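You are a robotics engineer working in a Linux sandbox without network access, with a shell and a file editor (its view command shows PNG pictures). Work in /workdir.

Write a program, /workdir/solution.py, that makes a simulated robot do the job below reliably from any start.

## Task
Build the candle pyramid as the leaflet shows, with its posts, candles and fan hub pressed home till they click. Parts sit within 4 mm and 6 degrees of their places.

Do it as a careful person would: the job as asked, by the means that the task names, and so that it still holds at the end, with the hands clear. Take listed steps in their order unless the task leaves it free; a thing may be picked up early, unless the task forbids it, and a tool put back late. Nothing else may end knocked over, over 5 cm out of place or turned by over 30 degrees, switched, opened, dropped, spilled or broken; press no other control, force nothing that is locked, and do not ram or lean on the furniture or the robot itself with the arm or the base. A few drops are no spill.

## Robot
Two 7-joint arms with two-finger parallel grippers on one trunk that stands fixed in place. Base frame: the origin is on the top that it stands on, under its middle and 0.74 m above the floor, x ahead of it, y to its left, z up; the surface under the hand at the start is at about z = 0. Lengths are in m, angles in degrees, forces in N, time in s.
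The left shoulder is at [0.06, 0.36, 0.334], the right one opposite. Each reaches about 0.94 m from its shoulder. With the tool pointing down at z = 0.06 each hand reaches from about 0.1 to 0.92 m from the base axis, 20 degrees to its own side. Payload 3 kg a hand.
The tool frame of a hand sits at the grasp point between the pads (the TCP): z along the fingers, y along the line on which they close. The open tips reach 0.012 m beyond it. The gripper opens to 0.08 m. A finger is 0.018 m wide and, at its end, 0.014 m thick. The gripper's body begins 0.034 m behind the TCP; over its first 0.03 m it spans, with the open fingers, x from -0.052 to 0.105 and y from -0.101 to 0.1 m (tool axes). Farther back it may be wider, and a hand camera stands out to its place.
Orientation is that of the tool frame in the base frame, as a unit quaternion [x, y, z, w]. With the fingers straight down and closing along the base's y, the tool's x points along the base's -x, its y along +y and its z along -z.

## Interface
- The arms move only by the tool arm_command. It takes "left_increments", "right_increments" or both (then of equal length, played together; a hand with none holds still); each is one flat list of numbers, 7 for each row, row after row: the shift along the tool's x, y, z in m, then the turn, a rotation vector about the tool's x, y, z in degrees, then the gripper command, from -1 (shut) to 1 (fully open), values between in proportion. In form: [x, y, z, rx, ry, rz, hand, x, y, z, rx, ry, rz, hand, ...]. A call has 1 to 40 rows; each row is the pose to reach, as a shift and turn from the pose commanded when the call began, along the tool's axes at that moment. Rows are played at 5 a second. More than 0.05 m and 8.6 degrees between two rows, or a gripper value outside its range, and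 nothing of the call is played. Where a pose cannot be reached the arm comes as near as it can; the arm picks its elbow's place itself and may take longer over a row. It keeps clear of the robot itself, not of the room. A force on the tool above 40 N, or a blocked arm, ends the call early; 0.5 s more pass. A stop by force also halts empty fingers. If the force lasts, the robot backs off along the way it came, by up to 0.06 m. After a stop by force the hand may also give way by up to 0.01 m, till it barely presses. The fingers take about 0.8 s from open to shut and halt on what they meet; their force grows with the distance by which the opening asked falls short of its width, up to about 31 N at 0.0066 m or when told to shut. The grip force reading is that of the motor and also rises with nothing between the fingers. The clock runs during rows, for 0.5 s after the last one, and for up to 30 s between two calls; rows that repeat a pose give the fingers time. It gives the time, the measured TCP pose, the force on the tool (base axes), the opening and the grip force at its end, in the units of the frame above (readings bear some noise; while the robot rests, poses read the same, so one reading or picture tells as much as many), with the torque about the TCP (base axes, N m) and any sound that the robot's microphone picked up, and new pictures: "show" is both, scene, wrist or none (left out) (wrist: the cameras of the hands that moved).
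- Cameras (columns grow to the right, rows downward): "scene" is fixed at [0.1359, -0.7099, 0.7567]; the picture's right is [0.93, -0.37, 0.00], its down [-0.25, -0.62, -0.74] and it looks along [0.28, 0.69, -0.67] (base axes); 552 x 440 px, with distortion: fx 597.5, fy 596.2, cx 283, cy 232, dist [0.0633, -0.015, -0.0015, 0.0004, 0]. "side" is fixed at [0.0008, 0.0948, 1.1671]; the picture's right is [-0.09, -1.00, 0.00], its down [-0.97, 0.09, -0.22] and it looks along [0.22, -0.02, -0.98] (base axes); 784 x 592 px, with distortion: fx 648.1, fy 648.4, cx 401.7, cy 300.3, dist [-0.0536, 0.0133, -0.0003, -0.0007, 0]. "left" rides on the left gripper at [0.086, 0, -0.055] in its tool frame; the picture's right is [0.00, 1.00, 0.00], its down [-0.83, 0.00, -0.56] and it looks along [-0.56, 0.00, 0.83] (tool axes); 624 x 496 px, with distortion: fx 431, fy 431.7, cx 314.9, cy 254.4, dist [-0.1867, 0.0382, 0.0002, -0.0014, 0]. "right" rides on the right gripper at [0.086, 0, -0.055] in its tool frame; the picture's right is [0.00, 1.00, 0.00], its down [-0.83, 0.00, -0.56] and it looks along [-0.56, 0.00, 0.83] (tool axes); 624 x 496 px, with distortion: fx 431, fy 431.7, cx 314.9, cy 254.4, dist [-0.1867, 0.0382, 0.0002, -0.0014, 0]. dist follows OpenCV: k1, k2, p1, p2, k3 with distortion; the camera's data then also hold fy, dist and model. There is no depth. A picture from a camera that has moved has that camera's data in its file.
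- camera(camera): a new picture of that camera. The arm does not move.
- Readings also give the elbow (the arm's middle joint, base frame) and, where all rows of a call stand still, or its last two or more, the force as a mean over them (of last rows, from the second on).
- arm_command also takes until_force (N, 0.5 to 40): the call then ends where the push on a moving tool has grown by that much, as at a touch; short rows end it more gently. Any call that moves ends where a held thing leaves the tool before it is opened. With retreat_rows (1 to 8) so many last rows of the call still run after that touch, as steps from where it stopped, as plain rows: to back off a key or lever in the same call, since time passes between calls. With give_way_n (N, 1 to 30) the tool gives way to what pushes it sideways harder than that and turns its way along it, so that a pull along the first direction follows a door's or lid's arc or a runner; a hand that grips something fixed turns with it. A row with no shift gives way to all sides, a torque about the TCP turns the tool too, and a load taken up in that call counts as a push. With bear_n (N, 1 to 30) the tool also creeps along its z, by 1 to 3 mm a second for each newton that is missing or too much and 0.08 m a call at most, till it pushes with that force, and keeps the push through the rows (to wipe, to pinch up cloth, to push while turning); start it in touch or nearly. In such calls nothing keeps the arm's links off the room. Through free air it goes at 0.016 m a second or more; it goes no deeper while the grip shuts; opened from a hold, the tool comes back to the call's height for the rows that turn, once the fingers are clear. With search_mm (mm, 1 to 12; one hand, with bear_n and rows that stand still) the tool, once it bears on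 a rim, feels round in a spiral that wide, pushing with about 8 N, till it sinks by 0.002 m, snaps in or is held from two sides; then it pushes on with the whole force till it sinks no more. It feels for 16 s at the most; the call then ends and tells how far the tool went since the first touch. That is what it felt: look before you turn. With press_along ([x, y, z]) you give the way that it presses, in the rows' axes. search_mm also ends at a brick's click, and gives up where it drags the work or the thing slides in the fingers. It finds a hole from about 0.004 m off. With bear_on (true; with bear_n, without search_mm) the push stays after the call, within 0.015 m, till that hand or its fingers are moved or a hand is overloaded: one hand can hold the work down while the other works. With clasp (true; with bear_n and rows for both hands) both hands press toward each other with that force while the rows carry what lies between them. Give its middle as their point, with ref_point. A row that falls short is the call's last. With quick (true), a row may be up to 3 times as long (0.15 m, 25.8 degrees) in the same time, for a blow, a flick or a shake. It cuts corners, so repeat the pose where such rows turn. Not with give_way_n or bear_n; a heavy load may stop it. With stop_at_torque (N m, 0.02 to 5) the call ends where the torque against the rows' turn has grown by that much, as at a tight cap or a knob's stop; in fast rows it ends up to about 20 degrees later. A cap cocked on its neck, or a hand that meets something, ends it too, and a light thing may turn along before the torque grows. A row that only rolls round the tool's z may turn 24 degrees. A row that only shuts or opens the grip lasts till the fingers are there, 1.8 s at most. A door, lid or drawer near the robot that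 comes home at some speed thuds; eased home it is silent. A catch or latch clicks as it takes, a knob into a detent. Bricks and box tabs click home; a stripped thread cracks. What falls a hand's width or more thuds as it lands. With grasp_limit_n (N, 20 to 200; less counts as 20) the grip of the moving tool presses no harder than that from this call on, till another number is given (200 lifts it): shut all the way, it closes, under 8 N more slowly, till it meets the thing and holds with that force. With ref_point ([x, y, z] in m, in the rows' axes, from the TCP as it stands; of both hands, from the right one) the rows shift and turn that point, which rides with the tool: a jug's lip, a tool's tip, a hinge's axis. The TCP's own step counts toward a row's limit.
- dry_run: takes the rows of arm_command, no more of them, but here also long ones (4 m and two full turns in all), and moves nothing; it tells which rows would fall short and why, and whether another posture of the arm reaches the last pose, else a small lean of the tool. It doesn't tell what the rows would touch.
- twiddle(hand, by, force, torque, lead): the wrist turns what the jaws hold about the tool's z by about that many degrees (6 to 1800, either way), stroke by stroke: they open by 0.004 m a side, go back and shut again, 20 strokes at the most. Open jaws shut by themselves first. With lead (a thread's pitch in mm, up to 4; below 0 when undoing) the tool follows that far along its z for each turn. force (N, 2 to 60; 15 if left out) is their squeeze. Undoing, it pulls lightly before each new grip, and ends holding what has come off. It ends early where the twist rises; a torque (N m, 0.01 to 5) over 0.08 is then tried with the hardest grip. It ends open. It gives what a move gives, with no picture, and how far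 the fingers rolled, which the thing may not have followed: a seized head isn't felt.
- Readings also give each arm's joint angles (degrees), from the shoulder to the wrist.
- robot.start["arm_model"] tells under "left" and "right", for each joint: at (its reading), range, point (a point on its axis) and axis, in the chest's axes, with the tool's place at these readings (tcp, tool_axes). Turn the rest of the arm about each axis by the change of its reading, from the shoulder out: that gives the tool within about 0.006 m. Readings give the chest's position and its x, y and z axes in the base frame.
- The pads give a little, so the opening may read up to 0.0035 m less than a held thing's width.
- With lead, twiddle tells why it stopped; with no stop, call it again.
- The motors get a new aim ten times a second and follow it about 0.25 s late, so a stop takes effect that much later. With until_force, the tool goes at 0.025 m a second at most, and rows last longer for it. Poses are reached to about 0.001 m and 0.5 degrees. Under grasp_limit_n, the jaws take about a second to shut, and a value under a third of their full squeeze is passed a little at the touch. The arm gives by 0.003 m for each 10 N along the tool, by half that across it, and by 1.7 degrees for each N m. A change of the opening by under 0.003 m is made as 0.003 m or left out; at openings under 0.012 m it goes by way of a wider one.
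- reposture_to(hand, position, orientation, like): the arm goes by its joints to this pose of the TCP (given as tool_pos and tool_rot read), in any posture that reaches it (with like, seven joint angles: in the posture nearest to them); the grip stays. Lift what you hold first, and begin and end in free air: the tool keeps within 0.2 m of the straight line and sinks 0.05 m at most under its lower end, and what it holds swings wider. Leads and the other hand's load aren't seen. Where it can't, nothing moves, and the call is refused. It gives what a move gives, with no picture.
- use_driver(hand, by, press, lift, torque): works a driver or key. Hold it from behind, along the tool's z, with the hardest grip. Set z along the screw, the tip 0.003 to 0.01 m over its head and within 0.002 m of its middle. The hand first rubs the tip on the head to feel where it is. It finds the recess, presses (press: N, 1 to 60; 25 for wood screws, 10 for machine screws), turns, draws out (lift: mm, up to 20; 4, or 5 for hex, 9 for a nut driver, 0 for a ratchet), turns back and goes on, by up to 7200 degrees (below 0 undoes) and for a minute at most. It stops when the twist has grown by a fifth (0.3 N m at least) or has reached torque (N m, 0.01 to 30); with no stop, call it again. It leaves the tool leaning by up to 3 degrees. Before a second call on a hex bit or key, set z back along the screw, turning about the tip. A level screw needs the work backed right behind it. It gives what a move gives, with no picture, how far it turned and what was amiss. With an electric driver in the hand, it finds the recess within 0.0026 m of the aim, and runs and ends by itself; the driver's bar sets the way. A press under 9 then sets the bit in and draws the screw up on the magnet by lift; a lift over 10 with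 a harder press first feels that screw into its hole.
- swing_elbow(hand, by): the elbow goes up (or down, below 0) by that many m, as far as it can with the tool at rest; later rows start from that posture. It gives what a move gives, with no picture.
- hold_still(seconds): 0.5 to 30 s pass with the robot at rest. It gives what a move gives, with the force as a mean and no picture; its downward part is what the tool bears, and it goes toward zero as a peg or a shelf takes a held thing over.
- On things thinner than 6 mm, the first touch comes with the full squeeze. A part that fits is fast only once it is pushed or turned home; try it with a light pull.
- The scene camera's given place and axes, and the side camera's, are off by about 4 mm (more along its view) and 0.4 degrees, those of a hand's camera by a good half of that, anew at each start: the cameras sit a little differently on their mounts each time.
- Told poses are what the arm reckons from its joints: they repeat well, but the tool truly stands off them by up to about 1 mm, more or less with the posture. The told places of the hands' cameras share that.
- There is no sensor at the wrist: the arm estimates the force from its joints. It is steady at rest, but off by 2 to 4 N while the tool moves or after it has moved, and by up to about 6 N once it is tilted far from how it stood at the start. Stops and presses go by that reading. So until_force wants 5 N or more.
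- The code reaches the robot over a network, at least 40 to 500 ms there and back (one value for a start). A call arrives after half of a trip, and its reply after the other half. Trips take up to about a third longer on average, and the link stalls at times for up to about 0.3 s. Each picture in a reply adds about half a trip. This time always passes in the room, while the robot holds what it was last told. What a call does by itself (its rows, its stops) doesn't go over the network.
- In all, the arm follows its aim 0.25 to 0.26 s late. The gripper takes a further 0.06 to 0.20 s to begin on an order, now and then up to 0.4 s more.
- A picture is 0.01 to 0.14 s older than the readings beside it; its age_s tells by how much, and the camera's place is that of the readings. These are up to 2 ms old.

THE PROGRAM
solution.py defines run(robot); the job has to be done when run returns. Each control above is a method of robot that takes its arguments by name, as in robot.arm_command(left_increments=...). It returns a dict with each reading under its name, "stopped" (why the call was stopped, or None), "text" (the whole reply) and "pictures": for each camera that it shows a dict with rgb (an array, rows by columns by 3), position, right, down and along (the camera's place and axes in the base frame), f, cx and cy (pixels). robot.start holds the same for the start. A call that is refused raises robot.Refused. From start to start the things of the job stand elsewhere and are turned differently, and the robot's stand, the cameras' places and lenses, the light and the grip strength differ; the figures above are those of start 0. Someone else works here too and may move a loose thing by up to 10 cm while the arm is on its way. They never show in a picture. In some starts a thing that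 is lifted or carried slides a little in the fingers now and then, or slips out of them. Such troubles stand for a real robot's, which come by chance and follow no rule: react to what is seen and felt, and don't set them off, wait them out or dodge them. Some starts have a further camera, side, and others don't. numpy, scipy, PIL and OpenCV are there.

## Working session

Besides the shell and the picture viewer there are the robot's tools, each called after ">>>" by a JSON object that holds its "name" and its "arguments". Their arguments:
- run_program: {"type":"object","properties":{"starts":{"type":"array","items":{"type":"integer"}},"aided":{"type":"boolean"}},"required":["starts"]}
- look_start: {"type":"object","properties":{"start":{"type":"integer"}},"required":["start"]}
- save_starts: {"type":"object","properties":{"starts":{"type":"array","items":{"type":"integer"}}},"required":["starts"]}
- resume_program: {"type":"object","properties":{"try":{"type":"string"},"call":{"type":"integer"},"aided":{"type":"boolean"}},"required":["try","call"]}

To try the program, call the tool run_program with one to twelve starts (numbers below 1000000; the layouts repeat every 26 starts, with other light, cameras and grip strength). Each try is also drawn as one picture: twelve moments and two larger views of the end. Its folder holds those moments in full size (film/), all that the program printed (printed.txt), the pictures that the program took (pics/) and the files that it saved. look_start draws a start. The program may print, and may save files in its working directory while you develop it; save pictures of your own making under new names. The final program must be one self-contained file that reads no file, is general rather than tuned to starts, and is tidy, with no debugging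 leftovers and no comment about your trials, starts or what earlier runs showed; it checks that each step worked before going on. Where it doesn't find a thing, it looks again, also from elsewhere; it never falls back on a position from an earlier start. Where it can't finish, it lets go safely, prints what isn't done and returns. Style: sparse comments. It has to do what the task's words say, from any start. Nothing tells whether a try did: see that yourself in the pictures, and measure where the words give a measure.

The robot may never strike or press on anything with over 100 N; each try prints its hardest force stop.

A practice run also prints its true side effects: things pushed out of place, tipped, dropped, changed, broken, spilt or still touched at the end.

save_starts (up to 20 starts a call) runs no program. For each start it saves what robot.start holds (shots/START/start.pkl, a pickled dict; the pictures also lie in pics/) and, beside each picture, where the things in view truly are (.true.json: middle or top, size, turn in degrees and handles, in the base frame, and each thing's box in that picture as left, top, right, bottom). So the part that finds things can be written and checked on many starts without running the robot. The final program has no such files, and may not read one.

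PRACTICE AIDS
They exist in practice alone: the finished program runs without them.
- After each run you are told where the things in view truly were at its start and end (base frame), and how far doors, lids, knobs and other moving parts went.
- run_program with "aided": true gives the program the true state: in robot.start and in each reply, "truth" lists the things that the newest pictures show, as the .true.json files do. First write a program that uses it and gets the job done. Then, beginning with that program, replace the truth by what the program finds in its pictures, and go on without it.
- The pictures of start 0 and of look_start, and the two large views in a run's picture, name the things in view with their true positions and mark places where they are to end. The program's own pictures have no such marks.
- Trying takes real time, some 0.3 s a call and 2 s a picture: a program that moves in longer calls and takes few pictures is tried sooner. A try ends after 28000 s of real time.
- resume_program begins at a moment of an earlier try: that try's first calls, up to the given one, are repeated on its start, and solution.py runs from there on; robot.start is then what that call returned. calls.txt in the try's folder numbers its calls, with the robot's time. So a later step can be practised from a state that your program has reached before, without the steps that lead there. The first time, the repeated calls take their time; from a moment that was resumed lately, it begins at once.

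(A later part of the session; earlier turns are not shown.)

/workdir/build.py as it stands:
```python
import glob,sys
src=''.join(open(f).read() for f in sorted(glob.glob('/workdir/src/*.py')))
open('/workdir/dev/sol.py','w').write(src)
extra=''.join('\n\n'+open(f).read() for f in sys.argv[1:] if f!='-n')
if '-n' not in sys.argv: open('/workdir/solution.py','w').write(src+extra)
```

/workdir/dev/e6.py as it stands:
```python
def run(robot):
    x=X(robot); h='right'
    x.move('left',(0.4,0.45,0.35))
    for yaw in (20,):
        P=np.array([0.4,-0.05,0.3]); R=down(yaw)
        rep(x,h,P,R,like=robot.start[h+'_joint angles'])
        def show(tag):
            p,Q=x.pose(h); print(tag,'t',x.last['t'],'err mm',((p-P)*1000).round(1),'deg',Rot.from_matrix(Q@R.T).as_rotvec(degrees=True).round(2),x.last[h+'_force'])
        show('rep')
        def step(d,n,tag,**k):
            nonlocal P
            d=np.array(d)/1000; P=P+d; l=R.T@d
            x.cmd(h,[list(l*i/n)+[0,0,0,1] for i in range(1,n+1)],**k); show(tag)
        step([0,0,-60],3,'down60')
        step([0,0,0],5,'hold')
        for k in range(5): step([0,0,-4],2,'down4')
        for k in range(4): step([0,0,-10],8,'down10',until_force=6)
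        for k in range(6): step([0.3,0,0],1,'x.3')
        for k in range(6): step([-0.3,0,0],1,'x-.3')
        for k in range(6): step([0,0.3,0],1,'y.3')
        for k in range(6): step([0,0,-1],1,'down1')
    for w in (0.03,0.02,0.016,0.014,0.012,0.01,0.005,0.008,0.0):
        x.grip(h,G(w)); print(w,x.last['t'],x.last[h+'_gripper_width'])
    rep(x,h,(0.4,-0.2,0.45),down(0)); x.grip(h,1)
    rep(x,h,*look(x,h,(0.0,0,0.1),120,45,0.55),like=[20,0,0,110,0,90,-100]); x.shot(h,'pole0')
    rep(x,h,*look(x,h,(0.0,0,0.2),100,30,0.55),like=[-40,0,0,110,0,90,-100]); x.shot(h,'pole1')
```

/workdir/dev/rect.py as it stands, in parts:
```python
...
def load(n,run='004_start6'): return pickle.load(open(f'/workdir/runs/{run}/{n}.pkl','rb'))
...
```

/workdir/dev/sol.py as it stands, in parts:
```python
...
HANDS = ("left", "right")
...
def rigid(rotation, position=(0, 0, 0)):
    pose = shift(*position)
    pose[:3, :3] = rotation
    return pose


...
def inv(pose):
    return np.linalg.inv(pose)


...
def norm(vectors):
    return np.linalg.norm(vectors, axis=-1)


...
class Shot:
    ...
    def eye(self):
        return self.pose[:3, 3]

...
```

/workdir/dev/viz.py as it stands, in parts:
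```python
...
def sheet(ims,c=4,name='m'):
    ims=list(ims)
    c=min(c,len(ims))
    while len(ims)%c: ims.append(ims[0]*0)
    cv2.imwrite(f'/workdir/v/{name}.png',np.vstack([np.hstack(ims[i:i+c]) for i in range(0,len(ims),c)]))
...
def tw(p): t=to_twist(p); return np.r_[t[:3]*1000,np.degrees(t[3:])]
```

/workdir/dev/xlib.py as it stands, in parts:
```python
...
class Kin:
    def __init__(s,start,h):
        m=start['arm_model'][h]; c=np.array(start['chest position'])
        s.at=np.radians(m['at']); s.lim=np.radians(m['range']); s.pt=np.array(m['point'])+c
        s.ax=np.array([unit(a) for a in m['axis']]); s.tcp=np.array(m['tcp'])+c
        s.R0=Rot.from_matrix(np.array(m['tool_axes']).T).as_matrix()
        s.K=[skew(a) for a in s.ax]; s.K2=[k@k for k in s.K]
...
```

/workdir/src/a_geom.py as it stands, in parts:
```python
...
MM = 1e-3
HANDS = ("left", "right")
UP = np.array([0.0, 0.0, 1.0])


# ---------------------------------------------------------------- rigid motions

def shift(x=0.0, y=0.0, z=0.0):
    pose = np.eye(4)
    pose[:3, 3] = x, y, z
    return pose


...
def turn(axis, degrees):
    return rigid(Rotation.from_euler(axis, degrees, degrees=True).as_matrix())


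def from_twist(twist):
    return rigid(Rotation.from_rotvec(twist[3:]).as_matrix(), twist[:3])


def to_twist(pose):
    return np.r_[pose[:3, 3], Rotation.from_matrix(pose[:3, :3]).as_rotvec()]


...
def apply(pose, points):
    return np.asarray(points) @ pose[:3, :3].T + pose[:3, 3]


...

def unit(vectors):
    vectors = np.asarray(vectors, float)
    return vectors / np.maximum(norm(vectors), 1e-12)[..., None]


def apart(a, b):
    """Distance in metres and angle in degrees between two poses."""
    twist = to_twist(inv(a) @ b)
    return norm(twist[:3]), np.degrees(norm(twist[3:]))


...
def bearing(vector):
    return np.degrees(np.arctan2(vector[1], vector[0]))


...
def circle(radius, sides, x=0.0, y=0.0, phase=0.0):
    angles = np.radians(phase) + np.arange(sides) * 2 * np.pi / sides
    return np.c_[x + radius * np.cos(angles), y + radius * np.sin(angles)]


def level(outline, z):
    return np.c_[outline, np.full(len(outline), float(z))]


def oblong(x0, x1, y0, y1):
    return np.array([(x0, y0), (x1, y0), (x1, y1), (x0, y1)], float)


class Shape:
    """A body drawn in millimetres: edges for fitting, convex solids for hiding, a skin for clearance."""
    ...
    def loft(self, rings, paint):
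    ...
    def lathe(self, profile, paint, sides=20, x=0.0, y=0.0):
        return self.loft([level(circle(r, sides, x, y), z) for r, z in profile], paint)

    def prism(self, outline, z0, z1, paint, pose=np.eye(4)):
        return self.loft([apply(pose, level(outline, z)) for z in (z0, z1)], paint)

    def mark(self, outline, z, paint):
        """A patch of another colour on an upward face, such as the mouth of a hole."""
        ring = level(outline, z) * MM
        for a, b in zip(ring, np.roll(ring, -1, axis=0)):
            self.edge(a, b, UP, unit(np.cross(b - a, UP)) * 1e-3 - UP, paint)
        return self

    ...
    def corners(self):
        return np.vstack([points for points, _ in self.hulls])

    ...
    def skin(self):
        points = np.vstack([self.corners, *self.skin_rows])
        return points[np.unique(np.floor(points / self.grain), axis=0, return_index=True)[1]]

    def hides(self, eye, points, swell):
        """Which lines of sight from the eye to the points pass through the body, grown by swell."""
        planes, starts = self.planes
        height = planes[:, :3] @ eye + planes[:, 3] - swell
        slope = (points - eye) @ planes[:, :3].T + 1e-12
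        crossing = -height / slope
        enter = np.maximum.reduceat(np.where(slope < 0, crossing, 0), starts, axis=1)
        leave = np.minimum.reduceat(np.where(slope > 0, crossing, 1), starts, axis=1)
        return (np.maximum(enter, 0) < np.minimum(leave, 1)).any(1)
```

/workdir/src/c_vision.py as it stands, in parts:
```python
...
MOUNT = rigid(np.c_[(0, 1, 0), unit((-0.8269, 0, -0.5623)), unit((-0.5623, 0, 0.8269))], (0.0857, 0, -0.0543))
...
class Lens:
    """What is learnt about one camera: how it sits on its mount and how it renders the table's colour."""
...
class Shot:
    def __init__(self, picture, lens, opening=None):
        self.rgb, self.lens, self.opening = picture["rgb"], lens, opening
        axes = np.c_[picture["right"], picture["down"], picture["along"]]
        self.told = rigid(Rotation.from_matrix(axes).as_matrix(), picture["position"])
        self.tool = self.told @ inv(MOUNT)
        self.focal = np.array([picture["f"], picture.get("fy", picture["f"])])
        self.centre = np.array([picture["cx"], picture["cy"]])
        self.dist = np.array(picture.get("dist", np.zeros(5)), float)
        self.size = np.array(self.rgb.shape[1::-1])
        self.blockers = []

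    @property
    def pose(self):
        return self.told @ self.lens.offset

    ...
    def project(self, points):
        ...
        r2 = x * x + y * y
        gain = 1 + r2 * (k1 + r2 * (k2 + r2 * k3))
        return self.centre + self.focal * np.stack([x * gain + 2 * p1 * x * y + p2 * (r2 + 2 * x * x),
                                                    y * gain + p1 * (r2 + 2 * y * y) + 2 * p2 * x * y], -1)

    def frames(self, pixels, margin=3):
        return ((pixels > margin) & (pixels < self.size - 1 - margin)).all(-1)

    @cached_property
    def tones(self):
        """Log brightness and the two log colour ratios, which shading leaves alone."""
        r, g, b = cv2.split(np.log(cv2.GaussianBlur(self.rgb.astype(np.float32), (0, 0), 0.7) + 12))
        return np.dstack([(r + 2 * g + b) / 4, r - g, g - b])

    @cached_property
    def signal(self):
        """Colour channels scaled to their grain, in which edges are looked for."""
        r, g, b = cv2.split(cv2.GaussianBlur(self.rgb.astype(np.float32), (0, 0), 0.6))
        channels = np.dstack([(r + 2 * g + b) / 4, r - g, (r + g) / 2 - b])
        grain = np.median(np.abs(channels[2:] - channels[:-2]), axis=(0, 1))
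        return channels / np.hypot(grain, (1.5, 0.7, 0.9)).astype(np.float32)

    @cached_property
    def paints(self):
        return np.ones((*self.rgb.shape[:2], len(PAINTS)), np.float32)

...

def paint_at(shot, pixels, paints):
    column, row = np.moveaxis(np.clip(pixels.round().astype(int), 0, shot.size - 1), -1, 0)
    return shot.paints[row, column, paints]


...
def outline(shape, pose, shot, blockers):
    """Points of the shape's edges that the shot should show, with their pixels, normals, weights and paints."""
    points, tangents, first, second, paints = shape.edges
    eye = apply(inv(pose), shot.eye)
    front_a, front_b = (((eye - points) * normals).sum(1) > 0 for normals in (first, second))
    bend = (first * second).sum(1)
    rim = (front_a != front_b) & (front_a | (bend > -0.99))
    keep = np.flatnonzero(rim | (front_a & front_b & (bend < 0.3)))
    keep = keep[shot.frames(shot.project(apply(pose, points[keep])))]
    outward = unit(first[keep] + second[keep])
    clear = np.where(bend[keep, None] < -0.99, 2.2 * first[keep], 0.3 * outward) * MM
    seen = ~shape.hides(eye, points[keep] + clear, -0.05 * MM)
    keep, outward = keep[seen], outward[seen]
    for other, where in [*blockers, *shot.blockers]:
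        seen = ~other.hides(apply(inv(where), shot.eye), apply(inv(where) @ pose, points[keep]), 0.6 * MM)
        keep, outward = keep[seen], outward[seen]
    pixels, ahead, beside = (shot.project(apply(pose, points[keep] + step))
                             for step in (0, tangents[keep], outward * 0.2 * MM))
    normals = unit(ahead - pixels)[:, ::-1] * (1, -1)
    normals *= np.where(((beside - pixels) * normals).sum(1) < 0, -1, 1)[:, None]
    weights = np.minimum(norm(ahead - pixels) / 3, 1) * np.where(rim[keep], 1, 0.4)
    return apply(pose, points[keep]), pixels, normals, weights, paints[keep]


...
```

```bash
cd /workdir && cat > /tmp/t5.py <<'E'
import sys; sys.path.insert(0,'/workdir/dev')
from viz import *
import glob,os
for run in ['005_start8','004_start6']:
  out=[]
  for f in sorted(glob.glob(f'runs/{run}/*.pkl'),key=os.path.getmtime):
    p=pickle.load(open(f,'rb'))
    if 'last' not in p: continue
    s=Shot(p,Lens()); L=p['last']
    d=[(rigid(Rotation.from_quat(L[h+'_tool_rot']).as_matrix(),L[h+'_tool_pos']),h) for h in HANDS]
    T,h=min(d,key=lambda a:norm(a[0][:3,3]-s.tool[:3,3]))
    out.append((h,f"{run[:3]} {os.path.basename(f)[:-4].ljust(10)} {h[0]} {(s.tool[:3,3]-T[:3,3])*1000} {tw(s.tool@inv(T))[3:]} {np.round(L[h+'_joint angles']).astype(int)} {p['age_s']}"))
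  for h,o in sorted(out,key=lambda a:a[0])[:28 if run[2]=='5' else 12]: print(o)
E
python /tmp/t5.py
```

```text
005 calleft0   l [ 0.54 -0.46  0.41] [-0.2  -0.05 -0.06] [ 28  15  15 113   4  84  13] 0.093
005 calleft1   l [ 0.32 -0.18  0.07] [-0.2  -0.11  0.02] [ -2  -8  41 141  36  56  55] 0.072
005 calleft2   l [-0.25 -0.62  0.31] [-0.06 -0.11  0.13] [ 28   0  25 133 -19  66 -36] 0.075
005 calleft3   l [ 0.31 -0.46  0.1 ] [-0.   -0.06 -0.14] [ 24 -30  29 160  19  49   7] 0.091
005 calleft4   l [-0.05 -0.41 -0.09] [-0.09 -0.14 -0.12] [ 14 -13  37 146  20  50  45] 0.07
005 calleft5   l [-0.05 -0.4  -0.15] [-0.16 -0.14  0.02] [ 45 -12   0 148  -5  53 -22] 0.089
005 tt_pre     l [ 0.24 -0.53 -0.11] [-0.15 -0.18 -0.04] [ 22 -10  -7 153  -2  37  17] 0.088
005 tt_shut    l [ 0.27 -0.59 -0.06] [-0.09 -0.1  -0.05] [ 22 -10  -7 153  -2  37  17] 0.081
005 tt_over    l [ 0.3  -0.7   0.19] [-0.18 -0.13 -0.08] [ 32  -7  15 146   3  42  44] 0.087
005 p0_shut    l [-0.12 -0.36 -0.04] [-0.1   0.04  0.06] [ 38  -9 -12 164  -5  25 -55] 0.093
005 p0_over    l [ 0.   -0.56  0.07] [-0.17 -0.06 -0.06] [ 58  -5 -18 155  -4  30 -53] 0.073
005 p1_shut    l [ 0.23 -0.64  0.29] [-0.1  -0.07 -0.03] [ 43 -14 -26 168 -15  25 -56] 0.092
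005 p1_over    l [ 0.31 -0.64  0.22] [-0.12 -0.02 -0.06] [-13  -5  69 151   9  31  72] 0.07
005 p2_shut    l [-0.15 -0.33 -0.03] [-0.04 -0.15 -0.08] [ 16 -16  -5 171  -4  24 -71] 0.094
005 calright0  r [ 0.03  0.61 -0.16] [-0.11 -0.   -0.06] [ 45  23   2 100   8  88  15] 0.071
005 calright1  r [ 0.17  0.9  -0.61] [-0.1  -0.04 -0.26] [ 18  12  42 120 -24  72 -28] 0.064
005 calright2  r [0.26 0.82 0.17] [-0.12 -0.09 -0.08] [ 42   1   4 134  31  52  64] 0.09
005 calright3  r [ 0.05  0.95 -0.34] [-0.13 -0.08 -0.13] [ 27 -18  31 151  14  46  17] 0.082
005 calright4  r [ 0.06  0.77 -0.65] [-0.04 -0.15 -0.1 ] [ 25  -4  26 138  -2  54 -18] 0.085
005 calright5  r [ 0.25  0.6  -0.24] [-0.02 -0.08 -0.08] [  7  -2  48 136  13  50  57] 0.064
005 tt_side    r [ 0.14  0.95 -0.57] [-0.06 -0.07 -0.07] [  -8  -43   21  170   80   69 -122] 0.088
005 tt_side2   r [-0.3   0.51 -0.52] [-0.11 -0.03 -0.11] [  -3  -25   35  165  100   54 -133] 0.091
005 tt_in      r [-0.04  0.6  -0.18] [-0.12 -0.08 -0.09] [  -8  -30   34  170   84   51 -127] 0.082
005 tt_free    r [-0.06  0.6  -0.07] [-0.11 -0.07 -0.08] [  -8  -30   34  170   84   51 -127] 0.064
005 p_side     r [ 0.1   0.72 -0.53] [ 0.01 -0.11 -0.03] [  -1  -44   28  160   85   64 -107] 0.067
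005 p0_in      r [-0.23  0.62 -0.3 ] [-0.13 -0.04  0.02] [ -10  -34   26  172   75   55 -127] 0.084
005 p1_in      r [-0.24  0.62 -0.21] [-0.14 -0.04  0.03] [ -10  -34   26  172   75   55 -127] 0.087
004 base0      l [ 0.15  0.2  -0.13] [-0.01 -0.13 -0.04] [ 24  30  16 102  -7  83   4] 0.033
004 base1      l [ 0.25  0.2  -0.17] [-0.08 -0.01 -0.09] [ 20   8  17 144  -5  29   2] 0.037
004 hub0       l [ 0.4   0.21 -0.37] [-0.05 -0.03 -0.06] [ 24  67  10  46 -14 100  -8] 0.048
004 hub1       l [0.11 0.41 0.34] [-0.03 -0.02  0.03] [ -26   40   51  130   50   -5 -100] 0.05
004 hub2       l [-0.26  0.16 -0.77] [-0.08 -0.03 -0.08] [ 16  34  10 108  -9  39  -9] 0.028
004 vane0      l [ 0.13  0.17 -0.42] [-0.02  0.06 -0.04] [-2 56 -1 71 -1 86 -3] 0.037
004 vane1      l [-0.02  0.53 -0.31] [ 0.02  0.02 -0.12] [ -29   26   16  128   62   28 -125] 0.035
004 vane2      l [ 0.38  0.7  -0.09] [-0.13  0.06 -0.04] [ 46  37 -30 136  59 -14   0] 0.037
004 vane3      l [0.21 0.05 0.25] [-0.16 -0.09 -0.12] [ 60  73 -72 100  54  72 100] 0.028
004 vane4      l [0.22 0.24 0.15] [-0.06 -0.07 -0.03] [ 49  51 -55 114  58  49  -3] 0.029
004 vane5      l [-0.12  0.18  0.17] [-0.04 -0.01 -0.07] [ 39  41 -42 116  43  40 -85] 0.03
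004 vr0        l [ 0.19 -0.39 -0.65] [-0.03 -0.04 -0.12] [ 60  44 -55 120  37  76 -20] 0.027
```

```bash
cd /workdir && python - <<'E'
p='src/a_geom.py'; s=open(p).read()
s=s.replace('''def unit(vectors):''','''def dot(a, b):
    return (a * b).sum(-1)


def unit(vectors):''')
s=s.replace('''UP = np.array([0.0, 0.0, 1.0])
''','''UP = np.array([0.0, 0.0, 1.0])


class Setback(Exception):
    """A step did not work out; it may be tried again."""
''')
open(p,'w').write(s)
E
cat > src/b_shapes.py <<'E'


PAINTS = ("pine", "walnut", "red", "green", "white", "table", "dark", "any")
POST_HOLES = circle(60, 3, phase=90)
CANDLE_HOLES = circle(82, 3, phase=30)
RACK_POSTS = [(x, 0) for x in (-50, 0, 50)]
RACK_CANDLES = [(x, -50) for x in (-50, 0, 50)]
RACK_PIN = (0, 80)
HUB_SLOTS = [turn("z", 60 * k) @ shift(23 * MM, 0, 18 * MM) for k in range(6)]
HOLDER_SLOTS = [turn("z", side) @ shift(22 * MM, y * MM, 24 * MM) for side in (90, -90) for y in (-70, 0, 70)]


def base_shape():
    shape = Shape(2.5, 6).lathe([(100, 0), (100, 22)], "walnut", 96)
    for x, y in POST_HOLES:
        shape.mark(circle(5, 24, x, y), 22, "dark")
    for x, y in CANDLE_HOLES:
        shape.mark(circle(8.2, 32, x, y), 22.3, "dark").mark(circle(16, 48, x, y), 22.3, "any")
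    return shape.mark(circle(4.3, 16), 22.3, "dark").mark(circle(8, 24), 22.3, "any")


def turntable_shape():
    shape = Shape().lathe([(2.2, 0), (3, 1), (3, 22)], "any", 12).lathe([(44, 22), (44, 26)], "white", 64)
    shape.lathe([(6.5, 26), (6.5, 124)], "walnut", 16).lathe([(2.9, 124), (2.9, 198.5), (2, 200)], "any", 12)
    for x, y in circle(28, 3):
        shape.lathe([(11.5, 32), (1.5, 86)], "green", 12, x, y)
    return shape


def post_shape():
    return Shape().lathe([(2.7, 0), (4, 1.6), (4, 12), (7.5, 12), (7.5, 24), (5.2, 28), (7.3, 33), (6.3, 38),
                          (6.3, 109), (7.3, 114), (5.2, 120), (7.5, 125), (7.5, 137), (3, 137), (3, 147),
                          (1.7, 149)], "pine", 16)


def candle_shape():
    return Shape().lathe([(5.8, 0), (7, 1.5), (7, 68), (1.8, 78)], "red", 16)


def bridge_shape():
    shape = Shape().prism(circle(17, 12), 8, 22, "walnut").mark(circle(3.8, 20), 20.3, "dark")
    arm = np.array([(0, -12), (65.5, -9.7), (70.5, -6), (70.5, 6), (65.5, 9.7), (0, 12)])
    for x, y in POST_HOLES:
        shape.prism(arm, 0, 8, "walnut", turn("z", bearing((x, y)))).mark(circle(3.5, 16, x, y), 6.8, "any")
    return shape


def hub_shape():
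    shape = Shape().prism(circle(35.8, 6, phase=30), 0, 18, "red")
    for k in range(6):
        shape.mark(apply(turn("z", 60 * k), level(oblong(19.9, 26.1, -3.1, 3.1), 0))[:, :2], 17.1, "dark")
    return shape.lathe([(7, 18), (7, 37.7), (3.2, 42), (4.9, 47), (1.1, 54)], "any", 16)


def vane_shape():
    shape = Shape(1.0, 2).prism(oblong(-5, 9.9, -6, 6), 0, 15, "pine")
    shape.prism(oblong(-2.9, 2.9, -2.9, 2.9), -11.5, 0, "pine")
    angles = np.radians(np.linspace(0, 103, 7))
    half = np.r_[np.c_[80 + 12 * np.cos(angles), 11.5 + 12 * np.sin(angles)], [(9.9, 5.4)]]
    shape.spacing = 2 * MM
    return shape.prism(np.r_[half[::-1] * (1, -1), half], -1.3, 1.3, "pine", shift(z=8) @ turn("x", 30))


def rack_shape():
    return Shape(4, 6).prism(oblong(-75, 75, -75, 125), 0, 22, "pine").mark(circle(3.6, 16, *RACK_PIN), 22, "dark")


def holder_shape():
    shape = Shape(3, 4).prism(oblong(-95, 95, -30, 30), 0, 24, "pine")
    for slot in HOLDER_SLOTS:
        shape.mark(oblong(-3.3, 3.3, -3.3, 3.3) + slot[:2, 3] / MM, 24, "dark")
    return shape


def leaflet_shape():
    return Shape(8, 10).loft([level(oblong(-212, 212, y, y + 4), z) for y, z in ((0, 4), (150, 260))], "white")


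def mast_shape():
    shape = Shape(50, 8).lathe([(50, 0), (50, 80)], "any").prism(oblong(-110, 75, -30, 30), 80, 110, "any")
    return shape.loft([level(circle(28, 12, x), z) for x, z in ((0, 110), (-165, 900))], "any")


SHAPES = {"base": base_shape(), "turntable": turntable_shape(), "post": post_shape(), "candle": candle_shape(),
          "bridge": bridge_shape(), "hub": hub_shape(), "vane": vane_shape(), "rack": rack_shape(),
          "holder": holder_shape(), "leaflet": leaflet_shape(), "mast": mast_shape()}


def hand_boxes(opening):
    """The hand's half on the tool's +y side as boxes (x0, x1, y0, y1, z0, z1) in millimetres, the finger first."""
    gap = opening / 2 / MM
    return np.array([(-8.8, 8.8, gap, gap + 14.5, -23, 11.5), (-10.5, 10.5, gap + 4, gap + 30, -34, -23),
                     (-21, 21, -101, 101, -110, -34), (-52, -20, -17, 17, -82, -43), (73, 113, -22, 22, -85, -46),
                     (20, 90, -12, 12, -102, -64), (-47, 47, -88, 88, -160, -108)])


@lru_cache(maxsize=None)
def fingers_shape(millimetres):
    shape = Shape(50, 50)
    for (x0, x1, y0, y1, z0, z1), side in itertools.product(hand_boxes(millimetres * MM)[:2], (0, 180)):
        shape.loft([apply(turn("z", side), level(oblong(x0 - k, x1 + k, y0, y1 + 8 * k), z))
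                    for z, k in ((z0, 2), (z1, 0))], "any")
    return shape
E
cat > src/e_chain.py <<'E'


# ---------------------------------------------------------------- arm geometry

def spin(axis, angles):
    cross, angles = np.cross(np.eye(3), axis), np.asarray(angles)[..., None, None]
    return np.eye(3) + np.sin(angles) * cross + (1 - np.cos(angles)) * (cross @ cross)


def times(matrices, vectors):
    return (matrices @ vectors[..., None])[..., 0]


def angle_about(axis, u, v):
    return np.arctan2(np.cross(u, v) @ axis, dot(u, v) - (u @ axis) * (v @ axis))


def angles_for(axis, u, v, product):
    """The two turns of u about the axis that give it this dot product with v; NaN where there are none."""
    with np.errstate(invalid="ignore", divide="ignore"):
        half = np.arccos((product - (u @ axis) * (v @ axis)) / norm(np.cross(axis, u)) / norm(np.cross(axis, v)))
    return angle_about(axis, u, v)[..., None] + half[..., None] * (1, -1)


class Chain:
    """Kinematics of a seven-joint arm whose joints 1 to 3 meet at the shoulder and 5 and 6 at the wrist."""

    def __init__(self, start, hand):
        model, chest = start["arm_model"][hand], rigid(np.transpose(start["chest axes"]), start["chest position"])
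        self.zero, self.limits = np.radians(model["at"]), np.radians(model["range"])
        self.limits[3, 0], self.limits[5, 1] = np.radians([14, 138])  # neither stretched out nor folded on the forearm
        self.points, self.axes = apply(chest, model["point"]), unit(model["axis"] @ chest[:3, :3].T)
        self.tcp = chest @ rigid(Rotation.from_matrix(np.transpose(model["tool_axes"])).as_matrix(), model["tcp"])
        _, shoulder, upper, elbow, wrist, _, head = self.points
        across, hinge, tilt, forward = *self.axes[[1, 3, 5]], self.tcp[:3, 2]
        forearm = wrist + self.axes[4] * (self.axes[4] @ (elbow - wrist))
        foot = shoulder * (1, 1, 0)
        balls = [(0, foot + (x, y, 0.03), 0.068) for x in (0, -0.09) for y in (-0.03, 0.03)]
        balls += [(0, foot + (0, 0, z), 0.064) for z in (0.09, 0.14, 0.19, 0.25)]
        balls += [(1, shoulder + k * across, 0.062) for k in (-0.07, 0, 0.07)]
        balls += [(2, shoulder + k * (upper - shoulder), 0.065) for k in (0.3, 0.55, 0.8)]
        balls += [(3, elbow + k * hinge, 0.06) for k in (-0.05, 0.05)]
        balls += [(4, forearm + k * (wrist - forearm), 0.06) for k in (0.15, 0.35, 0.5)]
        balls += [(5, forearm + k * (wrist - forearm) + 0.06 * tilt, 0.045) for k in (0.65, 0.83)]
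        balls += [(5, wrist + k * tilt, 0.053) for k in (0, 0.075)]
        balls += [(6, head + k * forward, 0.05) for k in (-0.035, 0.01, 0.05)]
        self.links, self.centres, self.radii = map(np.array, zip(*balls))

    def frames(self, joints):
        frames = [np.broadcast_to(np.eye(4), (*joints.shape[:-1], 4, 4))]
        for axis, point, angle in zip(self.axes, self.points, np.moveaxis(joints - self.zero, -1, 0)):
            step = frames[0].copy()
            step[..., :3, :3] = spin(axis, angle)
            step[..., :3, 3] = point - step[..., :3, :3] @ point
            frames.append(frames[-1] @ step)
        return np.stack(frames, -3)

    def tool(self, joints):
        return self.frames(joints)[..., 7, :, :] @ self.tcp

    def balls(self, joints):
        frames = self.frames(joints)[..., self.links, :, :]
        return times(frames[..., :3, :3], self.centres) + frames[..., :3, 3]

    def postures(self, poses, step=6):
        """All postures for each pose, with the last joint taken in steps of so many degrees; NaN if out of reach."""
        a1, a2, a3, a4, a5, a6, a7 = self.axes
        _, shoulder, _, elbow, wrist, _, head = self.points
        motion = np.reshape(poses, (-1, 1, 4, 4)) @ inv(self.tcp)
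        d7 = np.arange(*self.limits[6], np.radians(step)) - self.zero[6]
        link = motion[..., :3, :3] @ spin(a7, -d7)
        back = shoulder - motion[..., :3, 3] - motion[..., :3, :3] @ head - link @ (wrist - head)
        u, v = wrist - elbow, shoulder - elbow
        d4 = angles_for(a4, u, v, (u @ u + v @ v - dot(back, back)) / 2)
        d4 = np.where((d4[..., 0] - d4[..., 1]) > 0, d4[..., 1], np.nan)
        p, r = times(link.swapaxes(-1, -2), back), spin(a4, -d4) @ v - u
        d6 = angles_for(a6, p, a5, r @ a5)
        d5 = angle_about(a5, times(spin(a6, d6), p[:, :, None]), r[:, :, None])
        ball = link[:, :, None] @ spin(a6, -d6) @ spin(a5, -d5) @ spin(a4, -d4)[:, :, None]
        d2 = angles_for(a2, a3, a1, ball @ a3 @ a1)
        d1 = angle_about(a1, spin(a2, d2) @ a3, (ball @ a3)[..., None, :])
        d3 = angle_about(a3, (a1 @ ball)[..., None, :], a1 @ spin(a2, d2))
        joints = np.stack(np.broadcast_arrays(d1, d2, d3, d4[..., None, None], d5[..., None], d6[..., None],
                                              d7[:, None, None]), -1) + self.zero
        middle = self.limits.mean(1)
        joints = (joints - middle + np.pi) % (2 * np.pi) - np.pi + middle
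        first = np.abs(joints[..., 0, 2:3]) < np.abs(joints[..., 1, 2:3])
        return np.where(first, joints[..., 0, :], joints[..., 1, :]).reshape(len(motion), -1, 7)

    def strain(self, joints):
        """How awkward postures are; infinite beyond the joints' ranges."""
        spare = np.degrees(np.minimum(joints - self.limits[:, 0], self.limits[:, 1] - joints))
        cost = (joints - np.radians([0, 0, 0, 110, 0, 60, -20])) ** 2 @ (0.05, 0.03, 0.6, 0.05, 0.25, 0.12, 0.03)
        cost += (np.maximum(0, 1 - spare / 22) ** 2).sum(-1) * 2
        return np.where(spare.min(-1) > 3, cost, np.inf)

    def nearest(self, pose, joints):
        """The easy posture for the pose that lies nearest to the given one, or None."""
        options = self.postures(pose, 1)[0]
        cost = np.nan_to_num(((options - joints) ** 2).sum(1)) + 0.3 * self.strain(options)
        return options[cost.argmin()] if np.isfinite(cost.min()) else None
E
python build.py -n; cat > /tmp/t6.py <<'E'
import sys; sys.path.insert(0,'/workdir/dev')
from viz import *
for st in (3,12):
  L=pickle.load(open(f'shots/{st}/start.pkl','rb'))
  for h in HANDS:
    c=Chain(L,h); rng=np.random.default_rng(0)
    q=np.radians(rng.uniform([-90,-60,-80,30,-100,0,-200],[90,80,80,170,100,130,110],(300,7)))
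    T=c.tool(q); t=time.time(); Q=c.postures(T); dt=time.time()-t
    ok=np.isfinite(c.strain(Q)); err=np.abs(c.tool(np.nan_to_num(Q))-T[:,None]).max((-1,-2))
    print(h,dt,ok.any(1).mean(),np.percentile(err[ok],[50,99,100])*1000, np.degrees(np.median([np.abs(c.nearest(T[i],q[i])-q[i]).max() for i in range(30)])))
L=pickle.load(open(f'shots/0/start.pkl','rb'))
ims=[]
for cam in('side','scene'):
    s=Shot(L['pictures'][cam],Lens()); im=s.rgb[:,:,::-1].copy()
    for h in HANDS:
        c=Chain(L,h); B=c.balls(np.radians(L[h+'_joint angles']))
        for b,r in zip(B,c.radii):
            d=(b-s.eye)@s.pose[:3,2]; cv2.circle(im,tuple(s.project(b).astype(int)),int(r/d*s.focal[0]),(255,0,0),1)
    for p in s.project(SHAPES['mast'].skin[::5]): cv2.circle(im,tuple(p.astype(int)),0,(0,255,0),-1)
    ims.append(cv2.resize(im,(784,600)))
sheet(ims,2)
E
python /tmp/t6.py
```

```text
left 0.12272095680236816 1.0 [0.04 0.08 0.09] 3.5069969098391915
right 0.11328458786010742 1.0 [0.02 0.04 0.05] 3.5279017595685698
left 0.11130952835083008 1.0 [0.02 0.03 0.03] 3.527573509815349
right 0.1223440170288086 1.0 [0.02 0.05 0.05] 3.510283068249914
```

View /workdir/v/m.png

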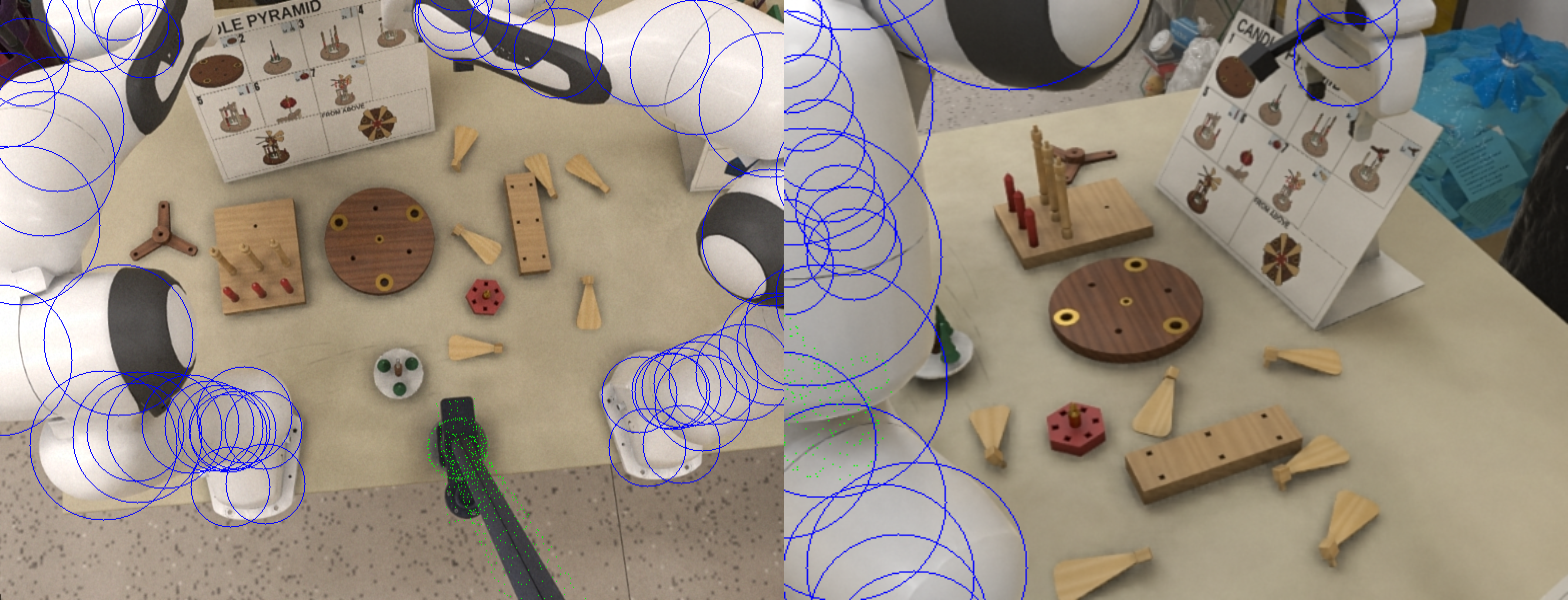

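```bash
cd /workdir && sed -i 's/+ 0.06 \* tilt, 0.045/- 0.06 * tilt, 0.045/; s/wrist + k \* tilt, 0.053/wrist - k * tilt, 0.053/' src/e_chain.py && sed -i 's/oblong(-110, 75, -30, 30)/oblong(-110, 75, -24, 24)/; s/circle(28, 12, x)/circle(23, 12, x)/' src/b_shapes.py && python - <<'E'
p='/workdir/src/e_chain.py'; s=open(p).read()
s=s.replace("""        d4 = angles_for(a4, u, v, (u @ u + v @ v - dot(back, back)) / 2)
        d4 = np.where((d4[..., 0] - d4[..., 1]) > 0, d4[..., 1], np.nan)
""","""        d4 = angles_for(a4, u, v, (u @ u + v @ v - dot(back, back)) / 2)[..., 1]
""")
open(p,'w').write(s)
E
cat > src/f_room.py <<'E'


# ---------------------------------------------------------------- what is where

@dataclass(eq=False)
class Thing:
    kind: str
    pose: np.ndarray
    seat: "Thing" = None
    done: bool = False

    @property
    def shape(self):
        return SHAPES[self.kind]

    @property
    def skin(self):
        return apply(self.pose, self.shape.skin)

    @property
    def middle(self):
        return apply(self.pose, self.shape.middle)


class Obstacles:
    """Everything that one arm has to keep clear of, as points and balls."""

    def __init__(self, arm, without=()):
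        room, self.chain = arm.room, arm.chain
        self.floor, self.other = room.floor, arm.other.body()
        self.points = np.vstack([thing.skin for thing in room.things if thing not in without and thing is not arm.load])
        self.tree = cKDTree(self.points)
        own = self.chain.links == 0
        self.balls = np.r_[self.other, np.c_[self.chain.centres[own], self.chain.radii[own]]]

    def hand_gaps(self, pose, opening):
        """The room left round the fingers and round the rest of the hand."""
        boxes = hand_boxes(opening) * MM
        middles, halves = (boxes[:, 1::2] + boxes[:, ::2]) / 2, (boxes[:, 1::2] - boxes[:, ::2]) / 2
        lowest = pose[2, 3] + np.minimum(middles @ pose[2, :3], middles @ (pose[2, :3] * (1, -1, 1)))
        gaps = lowest - halves @ np.abs(pose[2, :3]) - self.floor
        points = (self.points - pose[:3, 3]) @ pose[:3, :3]
        points = points[(np.abs(points - (0.03, 0, -0.075)) < (0.12, 0.135, 0.12)).all(1)]
        for local, radii in ((points, 0), ((self.balls[:, :3] - pose[:3, 3]) @ pose[:3, :3], self.balls[:, 3])):
            local[:, 1] = np.abs(local[:, 1])
            outside = np.abs(local - middles[:, None]) - halves[:, None]
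            distance = norm(np.maximum(outside, 0)) + np.minimum(outside.max(-1), 0) - radii
            gaps = np.minimum(gaps, distance.min(1, initial=0.035))
        return gaps[:2].min(), gaps[2:].min()

    def load_gap(self, shape, pose):
        points = apply(pose, shape.skin[::3])
        return min(self.tree.query(points, distance_upper_bound=0.035)[0].min(), points[:, 2].min() - self.floor)

    def link_gaps(self, joints):
        """The room left round the arm's links, for any number of postures."""
        balls, radii, links = self.chain.balls(joints), self.chain.radii, self.chain.links
        outer, inner = links >= 3, links <= 1
        gaps = np.minimum(self.tree.query(balls[:, outer], distance_upper_bound=0.11)[0], balls[:, outer, 2] - self.floor)
        gaps = np.minimum(gaps, (norm(balls[:, outer, None] - self.other[:, :3]) - self.other[:, 3] - 0.02).min(-1))
        gaps = np.minimum(gaps, (norm(balls[:, outer, None] - balls[:, None, inner]) - radii[inner]).min(-1))
        return (gaps - radii[outer]).min(-1)


class Room:
    def __init__(self, robot):
        self.robot, self.reply = robot, robot.start
        self.things, self.floor = [Thing("mast", np.eye(4))], 0.3  # until the table is seen, the hands stay above 0.3 m
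        self.arms = [Arm(self, hand) for hand in HANDS]

    def all(self, *kinds):
        return [thing for thing in self.things if thing.kind in kinds]

    def the(self, kind):
        return next(iter(self.all(kind)), None)

    def move(self, thing, pose):
        """Notes a new pose of a thing and of all that is plugged into it."""
        for child in self.things:
            if child.seat is thing:
                self.move(child, pose @ inv(thing.pose) @ child.pose)
        thing.pose = pose

    def blockers(self, thing):
        return [(other.shape, other.pose) for other in self.things if other is not thing]
E
cat > src/g_arm.py <<'E'


# ---------------------------------------------------------------- moving an arm

DOWN = turn("y", 180)
WIDE = 0.08


def floats(values):
    return [float(value) for value in np.ravel(values)]


class Arm:
    def __init__(self, room, hand):
        self.room, self.hand, self.side = room, hand, 1 if hand == "left" else -1
        self.chain, self.lens = Chain(room.reply, hand), Lens()
        self.aim, self.opening = self.measured, WIDE
        self.load, self.hold = None, None

    @property
    def other(self):
        return self.room.arms[self is self.room.arms[0]]

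    def reading(self, name):
        return np.array(self.room.reply[f"{self.hand}_{name}"], float)

    @property
    def measured(self):
        return rigid(Rotation.from_quat(self.reading("tool_rot")).as_matrix(), self.reading("tool_pos"))

    @property
    def joints(self):
        return np.radians(self.reading("joint angles"))

    def body(self):
        """The arm and its hand as balls: x, y, z and radius."""
        hand = apply(self.measured, [(0, -0.065, -0.07), (0, 0.065, -0.07), (0, 0, -0.04), (0.07, 0, -0.07)])
        return np.r_[np.c_[self.chain.balls(self.joints), self.chain.radii], np.c_[hand, np.full(4, 0.055)]]

    def snap(self):
        shot = Shot(self.room.robot.camera(camera=self.hand)["pictures"][self.hand], self.lens)
        shot.blockers = [(fingers_shape(round(float(self.reading("gripper_width")) / MM)), shot.tool)]
        shot.balls = np.r_[self.body()[np.flatnonzero(self.chain.links <= 4)], self.other.body()]
        return shot

    def play(self, poses, **options):
        """Sends one row for each pose; tells whether all of them were played."""
        twists = np.array([to_twist(inv(self.aim) @ pose) for pose in poses])
        rows = np.c_[twists[:, :3], np.degrees(twists[:, 3:]), np.full(len(poses), 2 * self.opening / WIDE - 1)]
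        self.room.reply = self.room.robot.arm_command(**{f"{self.hand}_increments": floats(rows)}, **options)
        stopped = bool(self.room.reply["stopped"])
        self.aim = self.measured if stopped else poses[-1]
        return not stopped

    def glide(self, *goals, speed=0.15, rest=0, **options):
        """Moves along straight lines through the goals; tells whether the tool got there."""
        poses = []
        for start, goal in zip((self.aim, *goals), goals):
            distance, angle = apart(start, goal)
            count = int(max(distance / speed * 5, angle / 7)) + 1
            poses += [start @ from_twist(to_twist(inv(start) @ goal) * k / count) for k in range(1, count + 1)]
        poses += poses[-1:] * rest
        return all(self.play(poses[k:k + 40], **options) for k in range(0, len(poses), 40)) and self.arrived()

    def arrived(self):
        distance, angle = apart(self.aim, self.measured)
        if distance < 0.012 and angle < 3:
            return True
        self.aim = self.measured
        return False

    def grip(self, opening):
        self.opening = opening
        self.play([self.aim])
        return float(self.reading("gripper_width"))

    def gap(self, obstacles, joints):
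        """The room left round arm, hand and load in each of the postures."""
        gaps = obstacles.link_gaps(joints)
        for k, pose in enumerate(self.chain.tool(joints)):
            gaps[k] = min(gaps[k], *obstacles.hand_gaps(pose, float(self.reading("gripper_width"))))
            if self.load:
                gaps[k] = min(gaps[k], obstacles.load_gap(self.load.shape, pose @ self.hold))
        return gaps

    def routes(self, goal):
        """Ways to a posture that keep clear of everything, as lists of postures, the short ones first."""
        obstacles, ends = Obstacles(self), np.array([self.joints, goal])
        end_gaps, end_poses = self.gap(obstacles, ends), self.chain.tool(ends)
        lifts = (0.03, 0.07, 0.12, 0.2, 0.3)
        nodes = [[end, *(self.chain.nearest(shift(z=lift) @ pose, end) for lift in lifts)]
                 for end, pose in zip(ends, end_poses)]
        drawn_in = [np.r_[q[0], np.radians([-15, 0, 105, 0, 80]), q[6]] for q in (ends[0], ends.mean(0), ends[1])]

        @lru_cache(maxsize=None)
        def clear(a, b):
            path = np.linspace(a, b, 3 + int(np.abs(np.subtract(a, b)) @ (25, 25, 20, 20, 12, 12, 6)))
            places = self.chain.tool(path)[:, :3, 3]
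            astray = norm(places - np.linspace(places[0], places[-1], len(path))).max()
            if astray > 0.16 or places[:, 2].min() < places[[0, -1], 2].min() - 0.035:
                return False
            wanted = np.minimum(end_gaps - 0.004 + 0.1 * norm(places[:, None] - end_poses[:, :3, 3]), 0.022).min(1)
            return all(self.gap(obstacles, path[k:k + 1])[0] > wanted[k]
                       for k in np.random.default_rng(0).permutation(len(path)))

        for inner in ([], drawn_in[1:2], drawn_in):
            for i, j in sorted(np.ndindex(len(lifts) + 1, len(lifts) + 1), key=lambda k: sum(k) + 2 * np.sign(k).sum()):
                route = [nodes[0][i]] * (i > 0) + inner + [nodes[1][j]] * (j > 0) + [goal]
                if all(node is not None for node in route) and all(
                        clear(tuple(a), tuple(b)) for a, b in zip([ends[0], *route], route)):
                    yield route

    def reposture(self, pose, joints):
        try:
            self.room.reply = self.room.robot.reposture_to(
                hand=self.hand, position=floats(pose[:3, 3]), like=floats(np.degrees(joints)),
                orientation=floats(Rotation.from_matrix(pose[:3, :3]).as_quat()))
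        except self.room.robot.Refused:
            return False
        self.aim = pose
        if self.room.reply["stopped"] or not self.arrived():
            self.aim = self.measured
            raise Setback(f"the {self.hand} arm was stopped on its way: {self.room.reply['stopped']}")
        return True

    def travel(self, pose, joints=None):
        """Takes the tool to a pose through free air, in the posture nearest to the given one."""
        goal = self.chain.nearest(pose, self.joints if joints is None else joints)
        for attempt in range(4 * (goal is not None)):
            route = next(itertools.islice(self.routes(goal), attempt ** 2, None), None)
            if route is None:
                break
            poses = [*map(self.chain.tool, route[:-1]), pose]
            if all(map(self.reposture, poses, route)):
                return
        raise Setback(f"the {self.hand} arm found no way to {pose[:3, 3].round(2)}")

    def park(self):
        joints = np.radians([-50, -25, 0, 125, 0, 80, -45 if self.side < 0 else -45])
        if norm(self.chain.tool(joints)[:3, 3] - self.measured[:3, 3]) > 0.03:
            self.travel(self.chain.tool(joints), joints)

    def vantages(self, target, distance, slants=(0, 20, 35), avoid=(), thing=None):
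        """Tool poses and postures from which the camera sees a point, the handy ones first."""
        cameras = [shift(*target) @ turn("z", heading) @ turn("y", 180 + slant) @ turn("z", roll) @ shift(z=-distance)
                   @ turn("x", 5) for slant in slants for heading in range(0, 360, 45 if slant else 360)
                   for roll in range(0, 360, 30)]
        poses, obstacles = np.array(cameras) @ inv(MOUNT), Obstacles(self)
        sights = unit(np.array(cameras)[:, :3, 3] - target)
        postures = self.chain.postures(poses, 10)
        costs = self.chain.strain(postures) + 0.15 * np.nan_to_num(norm(postures - self.joints))
        costs += 2 * (1 - sights[:, 2:])
        for eye in avoid:
            costs += 3 * np.exp(-(norm(sights - unit(eye - target)) / 0.4) ** 2)[:, None]
        for k in np.argsort(costs.min(1))[:np.isfinite(costs.min(1)).sum()]:
            joints, eye = postures[k, costs[k].argmin()], cameras[k][:3, 3]
            balls = np.r_[np.c_[self.chain.balls(joints), self.chain.radii][self.chain.links <= 4], obstacles.other]
            near = target + level(circle(0.025, 6), 0)
            hidden = shaded(balls, eye, near)
            for shape, pose in self.room.blockers(thing):
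                hidden |= shape.hides(apply(inv(pose), eye), apply(inv(pose), near + 0.02 * sights[k]), 0)
            if hidden.mean() < 0.4 and self.gap(obstacles, joints[None])[0] > 0.025:
                yield poses[k], joints

    def look_at(self, target, distance, **options):
        for pose, joints in itertools.islice(self.vantages(np.array(target), distance, **options), 4):
            try:
                self.travel(pose, joints)
                return self.snap()
            except Setback:
                continue
        return None
E
python - <<'E'
p='/workdir/src/c_vision.py'; s=open(p).read()
s=s.replace("""    def __init__(self, picture, lens, opening=None):
        self.rgb, self.lens, self.opening = picture["rgb"], lens, opening""","""    def __init__(self, picture, lens):
        self.rgb, self.lens = picture["rgb"], lens""")
s=s.replace("        self.blockers = []\n","        self.blockers, self.balls = [], np.zeros((0, 4))\n")
s=s.replace('''def paint_at(''','''def shaded(balls, eye, points):
    """Which lines of sight from the eye to the points pass through one of the balls."""
    rays, centres = points - eye, balls[:, :3] - eye
    share = np.clip(rays @ centres.T / dot(rays, rays)[:, None], 0, 1)
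    return (norm(share[..., None] * rays[:, None] - centres) < balls[:, 3]).any(1)


def paint_at(''')
s=s.replace("""    keep = keep[shot.frames(shot.project(apply(pose, points[keep])))]
""","""    placed = apply(pose, points[keep])
    keep = keep[shot.frames(shot.project(placed)) & ~shaded(shot.balls, shot.eye, placed)]
""")
open(p,'w').write(s)
p='/workdir/src/a_geom.py'; s=open(p).read()
s=s.replace('''    @cached_property
    def skin(self):''','''    @cached_property
    def middle(self):
        return (self.corners.min(0) + self.corners.max(0)) / 2

    @cached_property
    def radius(self):
        return norm(self.corners - self.middle).max()

    @cached_property
    def skin(self):''')
s=s.replace('''        planes, starts = self.planes
        height = planes[:, :3] @ eye + planes[:, 3] - swell
        slope = (points - eye) @ planes[:, :3].T + 1e-12
        crossing = -height / slope
        enter = np.maximum.reduceat(np.where(slope < 0, crossing, 0), starts, axis=1)
        leave = np.minimum.reduceat(np.where(slope > 0, crossing, 1), starts, axis=1)
        return (np.maximum(enter, 0) < np.minimum(leave, 1)).any(1)
''','''        hidden = shaded(np.r_[self.middle, self.radius + swell][None], eye, points)
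        if hidden.any():
            planes, starts = self.planes
            slope = (points[hidden] - eye) @ planes[:, :3].T + 1e-12
            crossing = (swell - planes[:, :3] @ eye - planes[:, 3]) / slope
            enter = np.maximum.reduceat(np.where(slope < 0, crossing, 0), starts, axis=1)
            leave = np.minimum.reduceat(np.where(slope > 0, crossing, 1), starts, axis=1)
            hidden[hidden] = (np.maximum(enter, 0) < np.minimum(leave, 1)).any(1)
        return hidden
''')
open(p,'w').write(s)
E
cat > dev/e7.py <<'E'
import pickle, time
def tw(p): t=to_twist(p); return np.round(np.r_[t[:3]*1000,np.degrees(t[3:])],2)
def run(robot):
    room=Room(robot)
    for arm in room.arms:
        arm.glide(shift(z=0.42-arm.aim[2,3])@arm.aim,speed=0.24)
    room.arms[1].park()
    data=[]
    for arm in room.arms:
        for x,y in [(0.62,0.12),(0.27,0.08),(0.3,0.42),(0.58,0.45)]+([(0.45,0.8)] if robot.start['left_tool_pos'][1]>0.6 and arm.side>0 else []):
            t=time.process_time()
            shot=arm.look_at((x,y*arm.side,0),0.5,slants=(0,12,24))
            if shot is None: print('none',arm.hand,x,y); continue
            print(arm.hand,x,y,'t',room.reply['t'],'cpu %.1f'%(time.process_time()-t),np.degrees(arm.joints).round().astype(int),tw(inv(arm.aim)@shot.tool))
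            data.append(dict(hand=arm.hand,rgb=shot.rgb,position=shot.told[:3,3],right=shot.told[:3,0],down=shot.told[:3,1],along=shot.told[:3,2],f=shot.focal[0],fy=shot.focal[1],cx=shot.centre[0],cy=shot.centre[1],dist=shot.dist,balls=shot.balls,width=float(arm.reading('gripper_width'))))
        arm.park()
    pickle.dump(data,open('survey.pkl','wb'))
E
python build.py dev/e7.py; python -c "
import pickle
for s in (0,12,20): L=pickle.load(open(f'/workdir/shots/{s}/start.pkl','rb')); print(L['left_tool_pos'],L['right_tool_pos'])"
```

```text
[0.5686, 0.3972, 0.3464] [0.5743, -0.0287, 0.3398]
[0.0689, 0.7795, 0.3532] [0.5644, 0.0877, 0.3093]
[0.5348, -0.0013, 0.3499] [0.4924, -0.4852, 0.2571]
```

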